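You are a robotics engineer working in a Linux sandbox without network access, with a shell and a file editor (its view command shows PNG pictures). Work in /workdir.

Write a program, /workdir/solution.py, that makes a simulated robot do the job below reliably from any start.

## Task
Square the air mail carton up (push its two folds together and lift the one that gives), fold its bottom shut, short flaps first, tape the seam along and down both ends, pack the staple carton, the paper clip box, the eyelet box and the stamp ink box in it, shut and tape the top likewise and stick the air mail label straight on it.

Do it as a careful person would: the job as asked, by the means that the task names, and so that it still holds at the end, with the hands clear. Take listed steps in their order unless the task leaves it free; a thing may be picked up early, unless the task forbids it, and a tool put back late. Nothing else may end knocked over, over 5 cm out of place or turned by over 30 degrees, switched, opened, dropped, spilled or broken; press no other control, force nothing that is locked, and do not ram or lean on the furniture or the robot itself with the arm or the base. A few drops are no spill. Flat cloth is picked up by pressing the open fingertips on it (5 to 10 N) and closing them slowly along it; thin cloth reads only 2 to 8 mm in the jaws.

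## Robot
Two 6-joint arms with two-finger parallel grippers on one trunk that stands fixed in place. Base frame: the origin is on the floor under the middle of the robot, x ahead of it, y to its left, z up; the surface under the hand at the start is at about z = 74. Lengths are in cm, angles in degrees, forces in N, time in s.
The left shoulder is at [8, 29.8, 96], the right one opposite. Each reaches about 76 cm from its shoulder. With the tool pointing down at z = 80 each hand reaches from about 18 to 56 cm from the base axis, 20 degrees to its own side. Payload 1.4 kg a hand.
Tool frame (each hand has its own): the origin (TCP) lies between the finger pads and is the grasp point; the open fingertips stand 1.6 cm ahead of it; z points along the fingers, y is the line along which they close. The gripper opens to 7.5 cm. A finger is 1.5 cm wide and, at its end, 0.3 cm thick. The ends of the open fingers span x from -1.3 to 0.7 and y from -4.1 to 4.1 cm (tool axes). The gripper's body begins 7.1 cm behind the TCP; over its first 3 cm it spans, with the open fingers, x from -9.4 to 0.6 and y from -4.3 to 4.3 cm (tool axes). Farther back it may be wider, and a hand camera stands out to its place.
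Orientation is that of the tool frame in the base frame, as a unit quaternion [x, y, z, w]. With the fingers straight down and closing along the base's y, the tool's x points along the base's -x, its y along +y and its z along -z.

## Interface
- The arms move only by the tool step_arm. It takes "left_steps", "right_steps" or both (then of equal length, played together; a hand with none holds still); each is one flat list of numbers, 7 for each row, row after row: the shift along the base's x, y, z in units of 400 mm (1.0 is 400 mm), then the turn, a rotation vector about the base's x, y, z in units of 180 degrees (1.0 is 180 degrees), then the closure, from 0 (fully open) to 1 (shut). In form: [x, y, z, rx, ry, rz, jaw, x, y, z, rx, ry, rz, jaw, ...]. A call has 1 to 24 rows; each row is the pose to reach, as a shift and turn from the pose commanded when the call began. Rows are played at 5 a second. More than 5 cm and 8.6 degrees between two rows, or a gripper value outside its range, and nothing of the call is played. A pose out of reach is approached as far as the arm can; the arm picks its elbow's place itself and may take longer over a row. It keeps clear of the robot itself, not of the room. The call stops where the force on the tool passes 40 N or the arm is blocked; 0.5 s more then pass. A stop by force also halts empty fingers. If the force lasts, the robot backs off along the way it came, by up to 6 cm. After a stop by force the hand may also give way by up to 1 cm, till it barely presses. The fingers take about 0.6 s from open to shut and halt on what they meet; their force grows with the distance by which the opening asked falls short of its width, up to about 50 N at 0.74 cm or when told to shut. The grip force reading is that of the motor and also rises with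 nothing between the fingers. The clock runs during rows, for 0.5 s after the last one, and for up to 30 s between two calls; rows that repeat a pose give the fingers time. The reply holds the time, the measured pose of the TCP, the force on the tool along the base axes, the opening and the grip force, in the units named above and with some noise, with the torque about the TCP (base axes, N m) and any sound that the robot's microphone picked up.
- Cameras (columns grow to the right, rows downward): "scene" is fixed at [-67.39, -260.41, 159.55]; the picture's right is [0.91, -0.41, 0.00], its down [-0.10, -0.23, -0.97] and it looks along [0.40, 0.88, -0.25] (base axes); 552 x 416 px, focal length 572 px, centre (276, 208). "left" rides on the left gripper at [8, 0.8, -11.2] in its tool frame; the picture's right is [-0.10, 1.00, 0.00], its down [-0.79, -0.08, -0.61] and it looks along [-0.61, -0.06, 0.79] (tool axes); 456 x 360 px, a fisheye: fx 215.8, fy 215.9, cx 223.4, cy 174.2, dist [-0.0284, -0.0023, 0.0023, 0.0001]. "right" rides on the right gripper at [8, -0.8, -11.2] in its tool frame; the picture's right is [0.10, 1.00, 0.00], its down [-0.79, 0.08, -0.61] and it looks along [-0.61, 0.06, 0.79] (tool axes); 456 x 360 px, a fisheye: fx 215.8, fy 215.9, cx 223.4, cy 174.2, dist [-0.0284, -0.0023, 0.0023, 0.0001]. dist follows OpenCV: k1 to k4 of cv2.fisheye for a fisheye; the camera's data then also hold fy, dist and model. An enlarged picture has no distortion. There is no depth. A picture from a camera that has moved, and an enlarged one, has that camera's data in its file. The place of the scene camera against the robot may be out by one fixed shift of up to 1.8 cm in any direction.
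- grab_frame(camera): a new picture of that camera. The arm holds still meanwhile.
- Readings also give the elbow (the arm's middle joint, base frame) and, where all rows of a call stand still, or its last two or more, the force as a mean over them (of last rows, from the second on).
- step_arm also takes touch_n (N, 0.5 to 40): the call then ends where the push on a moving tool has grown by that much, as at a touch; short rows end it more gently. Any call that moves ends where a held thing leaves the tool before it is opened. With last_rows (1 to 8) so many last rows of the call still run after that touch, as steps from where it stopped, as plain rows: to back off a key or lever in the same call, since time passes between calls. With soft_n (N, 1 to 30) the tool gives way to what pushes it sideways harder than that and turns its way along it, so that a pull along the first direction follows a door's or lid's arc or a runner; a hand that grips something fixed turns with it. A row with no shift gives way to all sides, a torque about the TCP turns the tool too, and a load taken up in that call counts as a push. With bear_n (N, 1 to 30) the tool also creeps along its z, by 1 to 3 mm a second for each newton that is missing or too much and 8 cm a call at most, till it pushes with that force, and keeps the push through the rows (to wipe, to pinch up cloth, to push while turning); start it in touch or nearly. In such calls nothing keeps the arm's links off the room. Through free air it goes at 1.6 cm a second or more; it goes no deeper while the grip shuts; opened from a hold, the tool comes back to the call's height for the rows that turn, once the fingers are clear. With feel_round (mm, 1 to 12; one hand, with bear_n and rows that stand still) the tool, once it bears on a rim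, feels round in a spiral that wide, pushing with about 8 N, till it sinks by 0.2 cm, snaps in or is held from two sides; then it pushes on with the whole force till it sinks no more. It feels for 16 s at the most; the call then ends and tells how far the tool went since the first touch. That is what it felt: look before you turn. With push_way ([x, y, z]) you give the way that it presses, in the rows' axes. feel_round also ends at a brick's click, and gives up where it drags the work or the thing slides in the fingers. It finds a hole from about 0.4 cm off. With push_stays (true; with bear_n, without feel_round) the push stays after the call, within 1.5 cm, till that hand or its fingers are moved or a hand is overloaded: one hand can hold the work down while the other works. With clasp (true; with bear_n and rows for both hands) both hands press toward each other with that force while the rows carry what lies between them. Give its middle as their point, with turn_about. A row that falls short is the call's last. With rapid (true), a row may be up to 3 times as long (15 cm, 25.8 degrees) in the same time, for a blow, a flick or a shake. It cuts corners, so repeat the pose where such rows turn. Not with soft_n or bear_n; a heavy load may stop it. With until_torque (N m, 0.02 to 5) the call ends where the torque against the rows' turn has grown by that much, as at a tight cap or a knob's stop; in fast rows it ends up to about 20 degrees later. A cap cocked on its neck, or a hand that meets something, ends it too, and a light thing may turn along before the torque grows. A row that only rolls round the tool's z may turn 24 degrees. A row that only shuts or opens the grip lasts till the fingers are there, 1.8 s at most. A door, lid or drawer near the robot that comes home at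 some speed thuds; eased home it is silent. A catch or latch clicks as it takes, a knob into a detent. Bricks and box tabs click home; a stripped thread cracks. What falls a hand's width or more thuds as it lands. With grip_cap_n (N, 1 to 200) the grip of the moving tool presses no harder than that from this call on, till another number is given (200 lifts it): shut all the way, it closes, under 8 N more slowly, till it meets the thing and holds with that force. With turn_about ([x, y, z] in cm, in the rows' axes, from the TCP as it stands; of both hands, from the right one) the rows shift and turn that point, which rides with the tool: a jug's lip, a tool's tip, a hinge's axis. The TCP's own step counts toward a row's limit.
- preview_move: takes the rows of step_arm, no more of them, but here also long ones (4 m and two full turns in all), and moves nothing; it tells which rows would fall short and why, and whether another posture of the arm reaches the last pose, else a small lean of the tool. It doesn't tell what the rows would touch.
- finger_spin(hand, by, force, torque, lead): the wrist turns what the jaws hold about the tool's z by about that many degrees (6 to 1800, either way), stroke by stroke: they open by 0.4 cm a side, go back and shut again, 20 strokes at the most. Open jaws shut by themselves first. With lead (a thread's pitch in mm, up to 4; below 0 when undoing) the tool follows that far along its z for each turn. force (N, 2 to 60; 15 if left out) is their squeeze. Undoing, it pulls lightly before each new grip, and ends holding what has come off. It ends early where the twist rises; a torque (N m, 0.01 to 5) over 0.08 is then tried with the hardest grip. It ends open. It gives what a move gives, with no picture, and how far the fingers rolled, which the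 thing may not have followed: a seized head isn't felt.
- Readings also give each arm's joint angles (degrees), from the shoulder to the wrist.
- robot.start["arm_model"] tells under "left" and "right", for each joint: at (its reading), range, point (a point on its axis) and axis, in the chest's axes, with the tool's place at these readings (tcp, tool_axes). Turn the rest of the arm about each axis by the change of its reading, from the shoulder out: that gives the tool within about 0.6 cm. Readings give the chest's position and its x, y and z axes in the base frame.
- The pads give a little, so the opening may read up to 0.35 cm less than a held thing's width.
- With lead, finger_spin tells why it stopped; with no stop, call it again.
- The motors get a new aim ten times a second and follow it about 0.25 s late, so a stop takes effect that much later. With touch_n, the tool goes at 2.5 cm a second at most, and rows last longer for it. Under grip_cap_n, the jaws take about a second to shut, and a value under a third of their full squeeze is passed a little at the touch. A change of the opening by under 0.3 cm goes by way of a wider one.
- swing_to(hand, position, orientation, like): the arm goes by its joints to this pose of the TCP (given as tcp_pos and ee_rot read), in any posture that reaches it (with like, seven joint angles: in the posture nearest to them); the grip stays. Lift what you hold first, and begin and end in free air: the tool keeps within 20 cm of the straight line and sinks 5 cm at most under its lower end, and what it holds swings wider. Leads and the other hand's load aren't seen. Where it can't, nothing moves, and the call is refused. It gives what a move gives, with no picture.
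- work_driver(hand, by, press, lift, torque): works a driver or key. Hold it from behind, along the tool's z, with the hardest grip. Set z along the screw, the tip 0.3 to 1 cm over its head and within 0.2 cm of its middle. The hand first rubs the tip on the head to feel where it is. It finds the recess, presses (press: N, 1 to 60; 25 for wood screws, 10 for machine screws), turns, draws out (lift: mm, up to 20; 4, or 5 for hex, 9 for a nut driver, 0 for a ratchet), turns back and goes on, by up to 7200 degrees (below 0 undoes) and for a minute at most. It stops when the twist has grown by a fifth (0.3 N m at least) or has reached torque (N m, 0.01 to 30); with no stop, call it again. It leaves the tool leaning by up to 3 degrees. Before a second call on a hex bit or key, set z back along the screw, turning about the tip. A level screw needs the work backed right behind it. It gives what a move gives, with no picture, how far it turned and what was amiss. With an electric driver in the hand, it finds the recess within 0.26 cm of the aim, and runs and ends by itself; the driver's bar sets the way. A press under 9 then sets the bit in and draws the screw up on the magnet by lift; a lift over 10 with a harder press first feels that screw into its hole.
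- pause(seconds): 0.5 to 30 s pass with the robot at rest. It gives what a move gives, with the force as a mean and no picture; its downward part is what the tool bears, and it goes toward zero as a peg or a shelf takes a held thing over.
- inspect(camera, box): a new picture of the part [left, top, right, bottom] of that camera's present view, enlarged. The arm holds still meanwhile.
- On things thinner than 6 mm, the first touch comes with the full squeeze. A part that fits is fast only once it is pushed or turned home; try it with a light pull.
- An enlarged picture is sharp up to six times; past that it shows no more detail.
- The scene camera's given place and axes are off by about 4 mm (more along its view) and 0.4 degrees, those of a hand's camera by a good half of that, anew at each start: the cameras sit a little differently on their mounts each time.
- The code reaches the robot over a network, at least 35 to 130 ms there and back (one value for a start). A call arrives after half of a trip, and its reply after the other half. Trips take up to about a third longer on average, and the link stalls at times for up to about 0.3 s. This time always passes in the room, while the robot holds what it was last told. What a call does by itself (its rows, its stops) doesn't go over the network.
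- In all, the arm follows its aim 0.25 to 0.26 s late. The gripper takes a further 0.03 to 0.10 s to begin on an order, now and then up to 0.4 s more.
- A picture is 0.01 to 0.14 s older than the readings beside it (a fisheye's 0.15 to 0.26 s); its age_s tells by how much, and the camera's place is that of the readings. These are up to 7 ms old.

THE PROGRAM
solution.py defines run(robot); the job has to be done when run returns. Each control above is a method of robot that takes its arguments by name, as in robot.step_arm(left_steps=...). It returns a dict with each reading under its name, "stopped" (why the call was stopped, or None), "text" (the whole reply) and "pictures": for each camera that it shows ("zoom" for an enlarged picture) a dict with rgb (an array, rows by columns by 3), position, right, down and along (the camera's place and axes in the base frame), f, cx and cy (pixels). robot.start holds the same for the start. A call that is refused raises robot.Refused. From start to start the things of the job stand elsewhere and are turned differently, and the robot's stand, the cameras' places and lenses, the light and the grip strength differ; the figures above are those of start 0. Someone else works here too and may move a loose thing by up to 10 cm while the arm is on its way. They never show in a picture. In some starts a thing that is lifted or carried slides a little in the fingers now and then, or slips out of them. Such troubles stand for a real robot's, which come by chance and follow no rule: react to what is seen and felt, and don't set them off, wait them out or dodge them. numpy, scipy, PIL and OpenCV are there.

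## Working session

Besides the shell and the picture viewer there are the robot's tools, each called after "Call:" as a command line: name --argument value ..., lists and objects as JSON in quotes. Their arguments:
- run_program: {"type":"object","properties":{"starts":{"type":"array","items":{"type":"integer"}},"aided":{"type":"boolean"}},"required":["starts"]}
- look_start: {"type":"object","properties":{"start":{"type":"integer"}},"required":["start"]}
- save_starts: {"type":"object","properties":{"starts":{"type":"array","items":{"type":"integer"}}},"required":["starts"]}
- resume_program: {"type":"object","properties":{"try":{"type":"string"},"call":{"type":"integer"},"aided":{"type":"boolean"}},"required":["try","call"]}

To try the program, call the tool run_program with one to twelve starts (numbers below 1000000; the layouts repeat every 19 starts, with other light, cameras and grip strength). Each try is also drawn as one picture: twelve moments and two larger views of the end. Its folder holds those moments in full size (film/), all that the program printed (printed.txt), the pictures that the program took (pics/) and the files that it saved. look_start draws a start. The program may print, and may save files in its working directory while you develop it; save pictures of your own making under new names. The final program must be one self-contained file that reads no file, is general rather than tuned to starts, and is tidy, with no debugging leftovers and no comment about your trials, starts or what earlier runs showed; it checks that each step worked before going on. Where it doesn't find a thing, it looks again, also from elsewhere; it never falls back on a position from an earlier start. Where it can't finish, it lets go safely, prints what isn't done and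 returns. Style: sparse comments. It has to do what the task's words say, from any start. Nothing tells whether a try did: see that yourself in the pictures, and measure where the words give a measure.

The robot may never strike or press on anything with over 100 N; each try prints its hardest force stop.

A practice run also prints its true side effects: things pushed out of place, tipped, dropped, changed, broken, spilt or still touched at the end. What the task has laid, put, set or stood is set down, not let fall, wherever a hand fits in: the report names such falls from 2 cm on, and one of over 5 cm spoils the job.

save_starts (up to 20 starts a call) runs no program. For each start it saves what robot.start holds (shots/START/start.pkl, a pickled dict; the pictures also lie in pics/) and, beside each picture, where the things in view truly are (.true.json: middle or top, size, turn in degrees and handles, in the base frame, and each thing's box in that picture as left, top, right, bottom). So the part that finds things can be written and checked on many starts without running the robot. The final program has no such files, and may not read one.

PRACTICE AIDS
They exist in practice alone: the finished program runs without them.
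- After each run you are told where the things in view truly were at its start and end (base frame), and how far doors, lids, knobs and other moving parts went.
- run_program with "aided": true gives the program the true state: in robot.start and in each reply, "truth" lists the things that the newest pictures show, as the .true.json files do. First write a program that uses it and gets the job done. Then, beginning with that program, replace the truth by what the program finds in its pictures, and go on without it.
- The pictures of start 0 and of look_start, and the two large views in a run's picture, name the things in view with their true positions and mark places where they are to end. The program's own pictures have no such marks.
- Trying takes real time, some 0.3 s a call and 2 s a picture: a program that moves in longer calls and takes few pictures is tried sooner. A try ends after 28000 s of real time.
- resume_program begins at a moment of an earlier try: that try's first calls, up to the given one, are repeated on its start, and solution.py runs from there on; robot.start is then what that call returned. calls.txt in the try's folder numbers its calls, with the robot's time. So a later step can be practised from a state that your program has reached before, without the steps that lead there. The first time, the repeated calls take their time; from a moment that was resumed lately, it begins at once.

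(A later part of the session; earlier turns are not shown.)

View /workdir/pics/m.png

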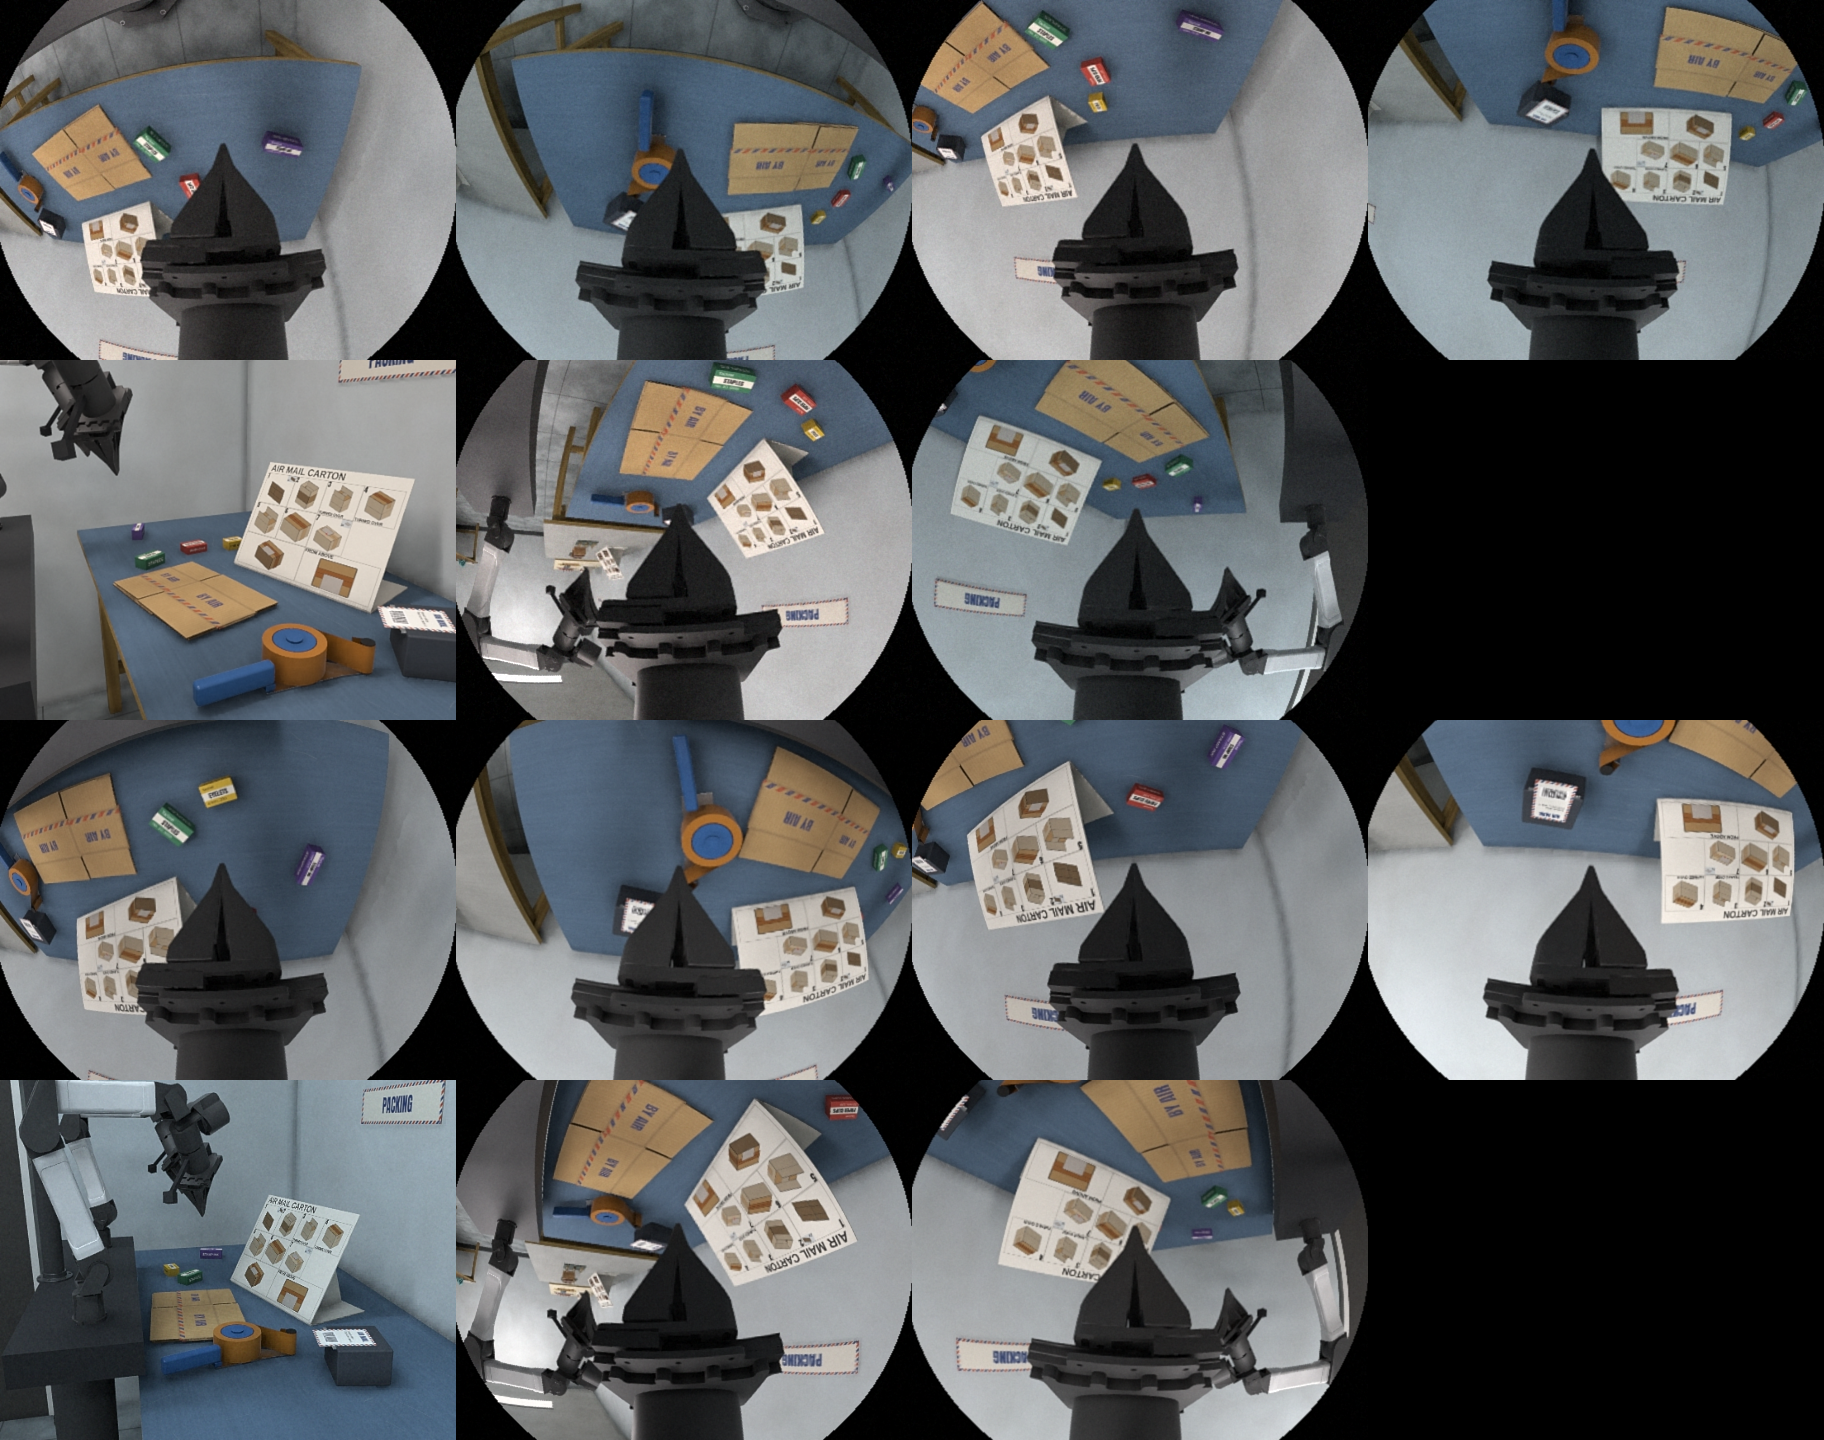

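```bash
cd /workdir && ls && wc -l src/*.py dev/*.py
```

```text
__pycache__
dev
lg.sh
mk.sh
mont.py
pics
runs
shots
show.sh
solution.py
src
start0
tools_truth.py
   269 src/a_core.py
    53 src/c_room.py
   138 src/z_dev.py
    18 dev/clasp2.py
    34 dev/clasp_search.py
    25 dev/e1.py
    34 dev/e10.py
    26 dev/e11.py
    14 dev/e12.py
    32 dev/e13.py
    25 dev/e14.py
    14 dev/e15.py
    14 dev/e16.py
    34 dev/e17.py
     8 dev/e18.py
    75 dev/e19.py
    67 dev/e2.py
    25 dev/e20.py
    30 dev/e21.py
    67 dev/e3.py
    50 dev/e4.py
    60 dev/e5.py
   135 dev/e6.py
   136 dev/e7.py
    19 dev/e8.py
    39 dev/e9.py
    27 dev/fake.py
    37 dev/geo.py
    33 dev/gun2.py
    19 dev/gun_geo.py
    27 dev/gun_search.py
    19 dev/kin.py
    26 dev/layouts.py
   175 dev/lib1.py
    76 dev/lib2.py
    22 dev/ov.py
    21 dev/ov2.py
     8 dev/pack_search.py
    18 dev/spin_search.py
    25 dev/tables.py
    19 dev/tape_search.py
  1993 total
```

```bash
cd /workdir && cat src/a_core.py src/c_room.py src/z_dev.py
```

```text
"""Erect, tape, pack, shut and label an air mail carton with two arms."""
import cv2
import numpy as np
from scipy.optimize import least_squares
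from scipy.spatial.transform import Rotation

X, Y, Z = np.eye(3)
HANDS = ("left", "right")
SIDE = {"left": 1.0, "right": -1.0}
TABLE = 74.0


class Failed(Exception):
    """A step that did not work and cannot be mended."""


def vec(*a):
    return np.array(a, float)


def unit(v):
    v = np.asarray(v, float)
    return v / np.linalg.norm(v)


def rot(axis, degrees):
    return cv2.Rodrigues(unit(axis) * np.radians(degrees))[0]


def turn(rotation_vector):
    return cv2.Rodrigues(np.radians(rotation_vector))[0]


def rotvec(R):
    return Rotation.from_matrix(R).as_rotvec(degrees=True)


def wrap(angle, period=360.0):
    return (angle + period / 2) % period - period / 2


def heading(v):
    return np.degrees(np.arctan2(v[1], v[0]))


def flat(degrees):
    return vec(np.cos(np.radians(degrees)), np.sin(np.radians(degrees)), 0)


def frame(z, x):
    """Axes with z as given and x as near as possible to the given one."""
    z = unit(z)
    x = unit(x - z * np.dot(x, z))
    return np.column_stack([x, np.cross(z, x), z])


def down(yaw=0.0, lean=0.0):
    """Fingers down with the camera behind them; a lean lifts the tips toward the yaw."""
    return rot(Z, yaw) @ rot(Y, -lean) @ frame(-Z, -X)


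class Pose:
    """A rigid placement: position p and axes R."""

    def __init__(self, p=(0, 0, 0), R=np.eye(3)):
        self.p, self.R = np.array(p, float), np.array(R, float)

    def __matmul__(self, other):
        if isinstance(other, Pose):
            return Pose(self.p + self.R @ other.p, self.R @ other.R)
        return self.p + np.asarray(other, float) @ self.R.T

    def inv(self):
        return Pose(-self.R.T @ self.p, self.R.T)

    def shifted(self, d):
        return Pose(self.p + d, self.R)

    def turned(self, axis, degrees, about=None):
        Q = rot(axis, degrees)
        about = self.p if about is None else np.asarray(about, float)
        return Pose(about + Q @ (self.p - about), Q @ self.R)

    def toward(self, other, t):
        return Pose(self.p + t * (other.p - self.p), turn(t * rotvec(other.R @ self.R.T)) @ self.R)

    def gap(self, other):
        return np.linalg.norm(other.p - self.p), np.linalg.norm(rotvec(other.R @ self.R.T))


# ---------------------------------------------------------------- arm model

UPPER, FORE, FORE_BEND = 26.4, np.hypot(24.5, 6.0), np.degrees(np.arctan2(6.0, 24.5))
STIFFNESS = vec(80, 80, 80, 10, 10, 10)
TIP = vec(-0.2, 0, 1.6)
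OPEN = 7.5
BODY = np.array([[x, y * side, z] for side in (-1, 1) for x, y, z in (
    (-9.4, 7.0, -7), (0.6, 7.5, -7), (-9.4, 4.3, -10), (8.5, 1.6, -10), (10.3, 1.6, -12), (-4.4, 4, -17))])
LIMITS = np.array([[-148, 148], [-88, 118], [22, 175], [-88, 88], [2, 178], [-118, 118]], float)


def joints(hand, pose):
    """The six joint angles for a tool pose, and the arm's spare length."""
    x, _, z = pose.R.T
    wrist = pose.p - 16.63 * z - 4.4 * x - vec(6, 30 * SIDE[hand], 96)
    q1 = heading(wrist)
    out, side = flat(q1), flat(q1 + 90)
    pitch = np.degrees(np.arctan2(-z[2], z @ out))
    swing = np.degrees(np.arcsin(np.clip(z @ side, -1, 1)))
    r = wrist @ out - 2 - 7.4 * np.cos(np.radians(pitch))
    h = wrist[2] + 7.4 * np.sin(np.radians(pitch))
    d = np.hypot(r, h)
    bend = np.degrees(np.arccos(np.clip((d * d - UPPER ** 2 - FORE ** 2) / (2 * UPPER * FORE), -1, 1)))
    q2 = np.degrees(np.arctan2(r, h) - np.arctan2(FORE * np.sin(np.radians(bend)),
                                                  UPPER + FORE * np.cos(np.radians(bend))))
    q3 = bend + FORE_BEND
    q4 = wrap(pitch - (q2 + q3 - 90))
    rest = rot(Z, q1) @ rot(Y, pitch) @ rot(Z, swing) @ frame(X, -Z)
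    roll = heading(rest.T @ x)
    return vec(q1, q2, q3, q4, 90 + swing, roll), UPPER + FORE - d


def chain(hand, q):
    """The tool pose at these joint angles, with each joint's place and axis."""
    base, plane = vec(6, 30 * SIDE[hand], 96), rot(Z, q[0])
    shoulder = base + 2 * plane[:, 0]
    elbow = shoulder + UPPER * (plane @ rot(Y, q[1]))[:, 2]
    knuckle = elbow + FORE * (plane @ rot(Y, q[1] + q[2] - FORE_BEND))[:, 2]
    link = plane @ rot(Y, q[1] + q[2] + q[3] - 90)
    wrist = knuckle + 7.4 * link[:, 0]
    R = link @ rot(Z, q[4] - 90) @ frame(X, -Z) @ rot(Z, q[5])
    places = np.array([base, shoulder, elbow, knuckle, wrist, wrist])
    axes = np.array([Z, plane[:, 1], plane[:, 1], plane[:, 1], link[:, 2], R[:, 2]])
    return Pose(wrist + 16.63 * R[:, 2] + 4.4 * R[:, 0], R), places, axes


def loaded(hand, pose, forces):
    """The command under which the soft arm stands at the pose and exerts these (force, tool point) pairs.

    At a joint's stop the first pair's point keeps its place and the orientation gives way."""
    q, point = joints(hand, pose)[0], forces[0][1]
    reached, places, axes = chain(hand, q)
    torques = sum(np.einsum("ij,ij->i", axes, np.cross((pose @ at - places) / 100, force)) for force, at in forces)
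    q = q + np.degrees(torques / STIFFNESS)
    goal = chain(hand, q)[0] @ point + pose @ point - reached @ point
    for _ in range(10):
        q = np.clip(q, *LIMITS.T)
        reached, places, axes = chain(hand, q)
        miss = goal - reached @ point
        if np.linalg.norm(miss) < 0.02:
            break
        levers = np.cross(axes, reached @ point - places) * ((q > LIMITS[:, 0]) & (q < LIMITS[:, 1]))[:, None]
        q = q + np.degrees(levers @ np.linalg.solve(levers.T @ levers + 9 * np.eye(3), miss))
    return reached


def tip(point, R):
    """The tool pose that has the fingertips at the point."""
    return Pose(point - R @ TIP, R)


def margin(hand, pose):
    """How many degrees the pose keeps from the nearest joint stop or from full stretch."""
    q, spare = joints(hand, pose)
    room = np.minimum(q - LIMITS[:, 0], LIMITS[:, 1] - q)
    room[4] -= 8
    return min(room.min(), 8 * spare)


def clearance(hand, pose):
    """How far the hand's body and wrist keep from the table and from the robot's own beam."""
    points = np.vstack([pose @ BODY, chain(hand, joints(hand, pose)[0])[1][3:5] - 4 * Z - 3 * X])
    return min(points[:, 2].min() - TABLE, np.maximum(points[:, 0] - 13, points[:, 2] - 90).min())


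class Arms:
    """Moves both arms. A waypoint is a pose, or a pose and the force that the hand is to exert there."""

    def __init__(self, robot):
        self.robot = robot
        self.last = robot.start
        self.want = {h: self.pose(h) for h in HANDS}
        self.told = dict(self.want)
        self.push = {h: np.zeros(3) for h in HANDS}
        self.point = {h: TIP for h in HANDS}
        self.load = {h: (np.zeros(3), TIP) for h in HANDS}
        self.opening = {h: OPEN for h in HANDS}

    def pose(self, hand):
        return Pose(self.last[hand + "_tcp_pos"], Rotation.from_quat(self.last[hand + "_ee_rot"]).as_matrix())

    def tip(self, hand):
        return self.pose(hand) @ TIP

    def force(self, hand):
        return np.array(self.last.get(hand + "_mean force", self.last[hand + "_force"]))

    def width(self, hand):
        return self.last[hand + "_gripper_width"]

    def wait(self, seconds=0.5):
        self.last = self.robot.pause(seconds=seconds)

    def move(self, left=None, right=None, speed=20.0, spin=40.0, opening=None, hold=0, **options):
        """Go through one waypoint or a list of them a hand; returns why that was cut short, or None."""
        paths = {h: p if isinstance(p, list) else [p] for h, p in zip(HANDS, (left, right)) if p is not None}
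        legs = max(len(p) for p in paths.values())
        for h, p in paths.items():
            p = [w if isinstance(w, tuple) else (w, np.zeros(3)) for w in p]
            paths[h] = [(self.want[h], self.push[h])] + p + p[-1:] * (legs - len(p))
            asked = opening.get(h) if isinstance(opening, dict) else opening
            self.opening[h] = self.opening[h] if asked is None else asked

        def lasts(a, b):
            far, angle = a[0].gap(b[0])
            return max(far / speed, angle / spin, np.linalg.norm(b[1] - a[1]) / (3 * speed), 1e-6)

        ends = np.cumsum([0] + [max(lasts(p[i], p[i + 1]) for p in paths.values()) for i in range(legs)])
        marks = [0.0]
        for end in ends[1:]:
            if end - marks[-1] > 0.12 or end == ends[-1]:
                marks += list(np.linspace(marks[-1], end, max(int(np.ceil((end - marks[-1]) * 5 - 1e-6)), 1) + 1)[1:])
        rows, before = [], self.told
        for t in marks[1:] + marks[-1:] * hold:
            i = int(np.clip(np.searchsorted(ends, t - 1e-9) - 1, 0, legs - 1))
            share = min((t - ends[i]) / (ends[i + 1] - ends[i]), 1.0)
            row = {}
            for h, p in paths.items():
                push = p[i][1] + share * (p[i + 1][1] - p[i][1])
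                row[h] = loaded(h, p[i][0].toward(p[i + 1][0], share), [(push, self.point[h]), self.load[h]])
            parts = max(int(max(np.divide(before[h].gap(row[h]), (4.9, 8.5)))) + 1 for h in row)
            rows += [{h: before[h].toward(row[h], (k + 1) / parts) for h in row} for k in range(parts)]
            before = row
        why = self._play(rows, options)
        for h, p in paths.items():
            self.want[h], self.push[h] = (self.pose(h), np.zeros(3)) if why else p[-1]
        return why

    def _play(self, rows, options):
        size = -(-len(rows) // -(-len(rows) // 24))
        for first in range(0, len(rows), size):
            part = {h: [row[h] for row in rows[first:first + size]] for h in rows[0]}
            steps = {h + "_steps": [float(v) for pose in poses for v in
                                    (*(pose.p - self.told[h].p) / 40, *rotvec(pose.R @ self.told[h].R.T) / 180,
                                     1 - self.opening[h] / OPEN)] for h, poses in part.items()}
            self.last = self.robot.step_arm(**steps, **options)
            short = [h for h in part if any(k.startswith(h + " hand out of reach") for k in self.last)]
            why = self.last["stopped"] or ("out of reach" if short else None)
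            for h, poses in part.items():
                if h in short or "the measured one" in (why or ""):
                    self.told[h] = self.pose(h)
                elif why:
                    way = [a.toward(b, t) for a, b in zip([self.told[h]] + poses, poses) for t in np.linspace(0, 1, 21)]
                    self.told[h] = min(way, key=lambda p: np.dot(p.gap(self.pose(h)), (1.0, 0.2)))
                else:
                    self.told[h] = poses[-1]
            if why:
                return why
        return None

    def go(self, hand, path, **options):
        return self.move(**{hand: path}, **options)

    def shift(self, hand, by, **options):
        return self.go(hand, self.want[hand].shifted(by), **options)

    def grip(self, hand, opening, **options):
        self.go(hand, (self.want[hand], self.push[hand]), opening=opening, **options)
        return self.width(hand)


# ---------------------------------------------------------------- keeping clear of things

def beads(a, b, radius, count):
    return [(*point, radius) for point in np.linspace(a, b, count)]


def placed(pose, balls):
    return np.column_stack([pose @ balls[:, :3], balls[:, 3]])


def hand_balls(hand, opening):
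    """The gripper as balls (x, y, z, radius) in the tool frame."""
    balls = beads((-4.4, 0, -10), (-4.4, 0, -17), 3.1, 3) + beads((0, 0, -11.9), (6, 0.8 * SIDE[hand], -11.9), 0.8, 4)
    balls += [(8.5, 0.8 * SIDE[hand], -11.9, 1.9)]
    for side in (-1, 1):
        balls += beads((-7.8, 2.7 * side, -8.5), (-0.9, 2.7 * side, -8.5), 2.0, 3)
        for z, flare, thick, count in ((1.3, -0.9, 0.3, 2), (0, -1.9, 0.5, 2), (-1.5, -3.1, 0.7, 3), (-3, -4.9, 1.4, 4),
                                       (-4.4, -7.5, 2.1, 4), (-6, -9.3, 3.2, 4)):
            y, r = side * (opening + thick) / 2, max(thick / 2, 0.3)
            balls += beads((0.65 - r, y, z), (flare + r, y, z), r, count)
    return np.array(balls)


def arm_balls(hand, pose, opening=0.0):
    """The forearm, wrist and gripper as balls in the base frame."""
    _, (_, shoulder, elbow, knuckle, wrist, _), axes = chain(hand, joints(hand, pose)[0])
    bend = knuckle - rot(axes[2], FORE_BEND) @ unit(knuckle - elbow) * 24.5
    balls = beads(shoulder, elbow, 4.2, 6) + beads(bend, knuckle, 3.8, 8) + beads(wrist, wrist + 5 * axes[4], 3.5, 3)
    return np.vstack([balls, placed(pose, hand_balls(hand, opening))])


def apart(a, b):
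    return (np.linalg.norm(a[:, None, :3] - b[None, :, :3], axis=2) - a[:, None, 3] - b[None, :, 3]).min()


class Block:
    """A box-shaped obstacle."""

    def __init__(self, pose, size, middle=(0, 0, 0)):
        self.pose, self.half = pose @ Pose(middle), np.array(size) / 2

    def apart(self, balls):
        out = np.abs((balls[:, :3] - self.pose.p) @ self.pose.R) - self.half
        return (np.linalg.norm(np.maximum(out, 0), axis=1) + np.minimum(out.max(axis=1), 0) - balls[:, 3]).min()


BEAM = Block(Pose((2, 0, 81.5)), (28, 90, 7))
GUN_BALLS = np.array(beads((-28.2, 3.3, 0), (-18, 3.3, 0), 1.9, 5) + beads((0, 0, -1.6), (0, 0, 1.6), 1.4, 3)
                     + beads((-13, -0.5, -2), (-3, 0, -2), 1.2, 5) + beads((-1.2, 2, -2), (-1.2, 2, 2), 0.7, 3)
                     + [(-10.8 + 3.9 * np.cos(t), 5.75 + 3.9 * np.sin(t), w, 1.7)
                        for t in np.arange(10) * np.pi / 5 for w in (-1.3, 1.3)])


# ---------------------------------------------------------------- development aids
import os, pickle, time, json
np.set_printoptions(precision=2, suppress=True, linewidth=200)
LOG = open("log.txt", "a", buffering=1)
T0 = time.time()
START = int(os.getcwd().split("start")[-1].split("_")[0]) if "start" in os.getcwd() else -1


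def log(*a):
    print(*[round(float(x), 2) if isinstance(x, (float, np.floating)) else x for x in a], file=LOG)


def fmt(v, n=1):
    return "(" + " ".join("%.*f" % (n, x) for x in np.ravel(v)) + ")"


class Spy:
    def __init__(self, robot):
        self.r, self.start, self.Refused, self.n, self.truth, self.t = robot, robot.start, robot.Refused, 0, {}, 0
        self.note(robot.start)

    def note(self, r):
        if r.get("truth"):
            self.fresh = {t["name"].replace("air mail carton ", ""): t for t in r["truth"]}
            self.truth.update(self.fresh)
        self.t = r.get("time_s", self.t)

    def __getattr__(self, name):
        f = getattr(self.r, name)

        def call(**k):
            self.n += 1
            r = f(**k)
            self.note(r)
            if r.get("stopped") and "as much as was asked" not in r["stopped"]:
                log("   [%d %s] STOP %s" % (self.n, name, str(r["stopped"])[:150]))
            for line in r["text"].split("\n"):
                if line and not line.startswith(("left_", "right_", "time_s", "chest", "left joints", "right joints", "taken", "stopped", "stops so far")) and "times; it has" not in line:
                    log("   [%d %s] %s" % (self.n, name, line[:250]))
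            if STRICT[0] and (r.get("stopped") and "as much as was asked" not in r["stopped"] or "out of reach" in r["text"]):
                raise Failed("stop")
            return r
        return call


def state(A, tag="", hands=HANDS):
    s = "[%d] %s" % (A.robot.n, tag)
    for h in hands:
        p = A.pose(h)
        e, r = p.p - A.want[h].p, rotvec(p.R @ A.want[h].R.T)
        s += " | %s %s e%s%s F%s w%.1f" % (h[0], fmt(A.tip(h)), fmt(e), " r" + fmt(r, 0) if np.abs(r).max() > 2.5 else "", fmt(A.force(h), 0), A.width(h))
    log(s + "  " + angles(A))


def angles(A):
    T = A.robot.truth
    skip = ("back wall", "right wall")
    return " ".join("%s=%.0f" % ("".join(w[0] for w in n.split()[:2]), t["now"]) for n, t in sorted(T.items()) if abs(t.get("now", 0)) > 2.5 and abs(t.get("now", 0) - 90) > 1.5 and n not in skip)


def snap(A, camera="scene", at=None, size=40, name=None):
    if at is None:
        r = A.robot.grab_frame(camera=camera)
        pic = r["pictures"][camera]
    else:
        c = SCENE[0]
        d = np.array(at) - c["position"]
        z = d @ c["along"]
        u, v, s = c["cx"] + c["f"] * (d @ c["right"]) / z, c["cy"] + c["f"] * (d @ c["down"]) / z, c["f"] * size / z / 2
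        box = [int(max(u - s, 0)), int(max(v - .75 * s, 0)), int(min(u + s, 552)), int(min(v + .75 * s, 416))]
        pic = A.robot.inspect(camera="scene", box=box)["pictures"]["zoom"]
    if name:
        cv2.imwrite("s_%03d_%s.png" % (A.robot.n, name), pic["rgb"][:, :, ::-1])
    return pic


SCENE = [None]
STRICT = [True]


def begin(robot):
    spy = Spy(robot)
    A = Arms(spy)
    SCENE[0] = (robot.start.get("pictures") or {}).get("scene") or pickle.load(open("/workdir/shots/%d/start.pkl" % (START % 19), "rb"))["pictures"]["scene"]
    return A


def true_carton(A):
    """Frame: x from the right wall to the left one, y toward the back wall, z from the bottom to the top."""
    mine, seen = [], []
    for n, t in A.robot.fresh.items():
        w = n.split()
        if w[-1] not in ("wall", "flap") or "centre" not in t: continue
        out = {"left": X, "right": -X, "back": Y, "front": -Y}[w[0]]
        p = out * (10.7 if out[0] else 7.2)
        if w[-1] == "flap":
            up, a = (Z if w[1] == "top" else -Z), np.radians(t["now"])
            p = p + up * (4.65 if out[0] else 5.05) + 3.55 * (np.cos(a) * up - np.sin(a) * out)
        mine.append(p); seen.append(t["centre"])
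    mine, seen = np.array(mine), np.array(seen, float)
    if len(mine) < 3: raise Failed("truth has only %d parts" % len(mine))
    R = Rotation.align_vectors(seen - seen.mean(0), mine - mine.mean(0))[0].as_matrix()
    return Pose(seen.mean(0) - R @ mine.mean(0), R)


def true_gun(A):
    t = A.robot.truth["blue tape gun"]
    R = rot(Z, t["yaw"])
    return Pose(vec(*t["centre"]) + R @ vec(14.1, -5.0, 0), R)


def checkpoint(A, name, **extra):
    d = {k: getattr(A, k) for k in ("want", "told", "push", "point", "load", "opening")}
    pickle.dump(pack((d, A.robot.n, A.robot.truth, SCENE[0], extra)), open("cp_%s.pkl" % name, "wb"))
    log("CHECKPOINT", name, "call", A.robot.n, "t=%.0f" % A.robot.t)


def pack(o):
    if isinstance(o, Pose): return ("__pose__", o.p, o.R)
    if isinstance(o, dict): return {k: pack(v) for k, v in o.items()}
    if isinstance(o, (list, tuple)): return type(o)(pack(v) for v in o)
    return o


def unpack(o):
    if isinstance(o, tuple) and len(o) == 3 and isinstance(o[0], str) and o[0] == "__pose__": return Pose(o[1], o[2])
    if isinstance(o, dict): return {k: unpack(v) for k, v in o.items()}
    if isinstance(o, (list, tuple)): return type(o)(unpack(v) for v in o)
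    return o


def restore(A, path):
    d, n, truth, SCENE[0], extra = unpack(pickle.load(open(path, "rb")))
    for k, v in d.items(): setattr(A, k, v)
    A.robot.n, A.robot.truth = n, {**truth, **A.robot.truth}
    return extra
```

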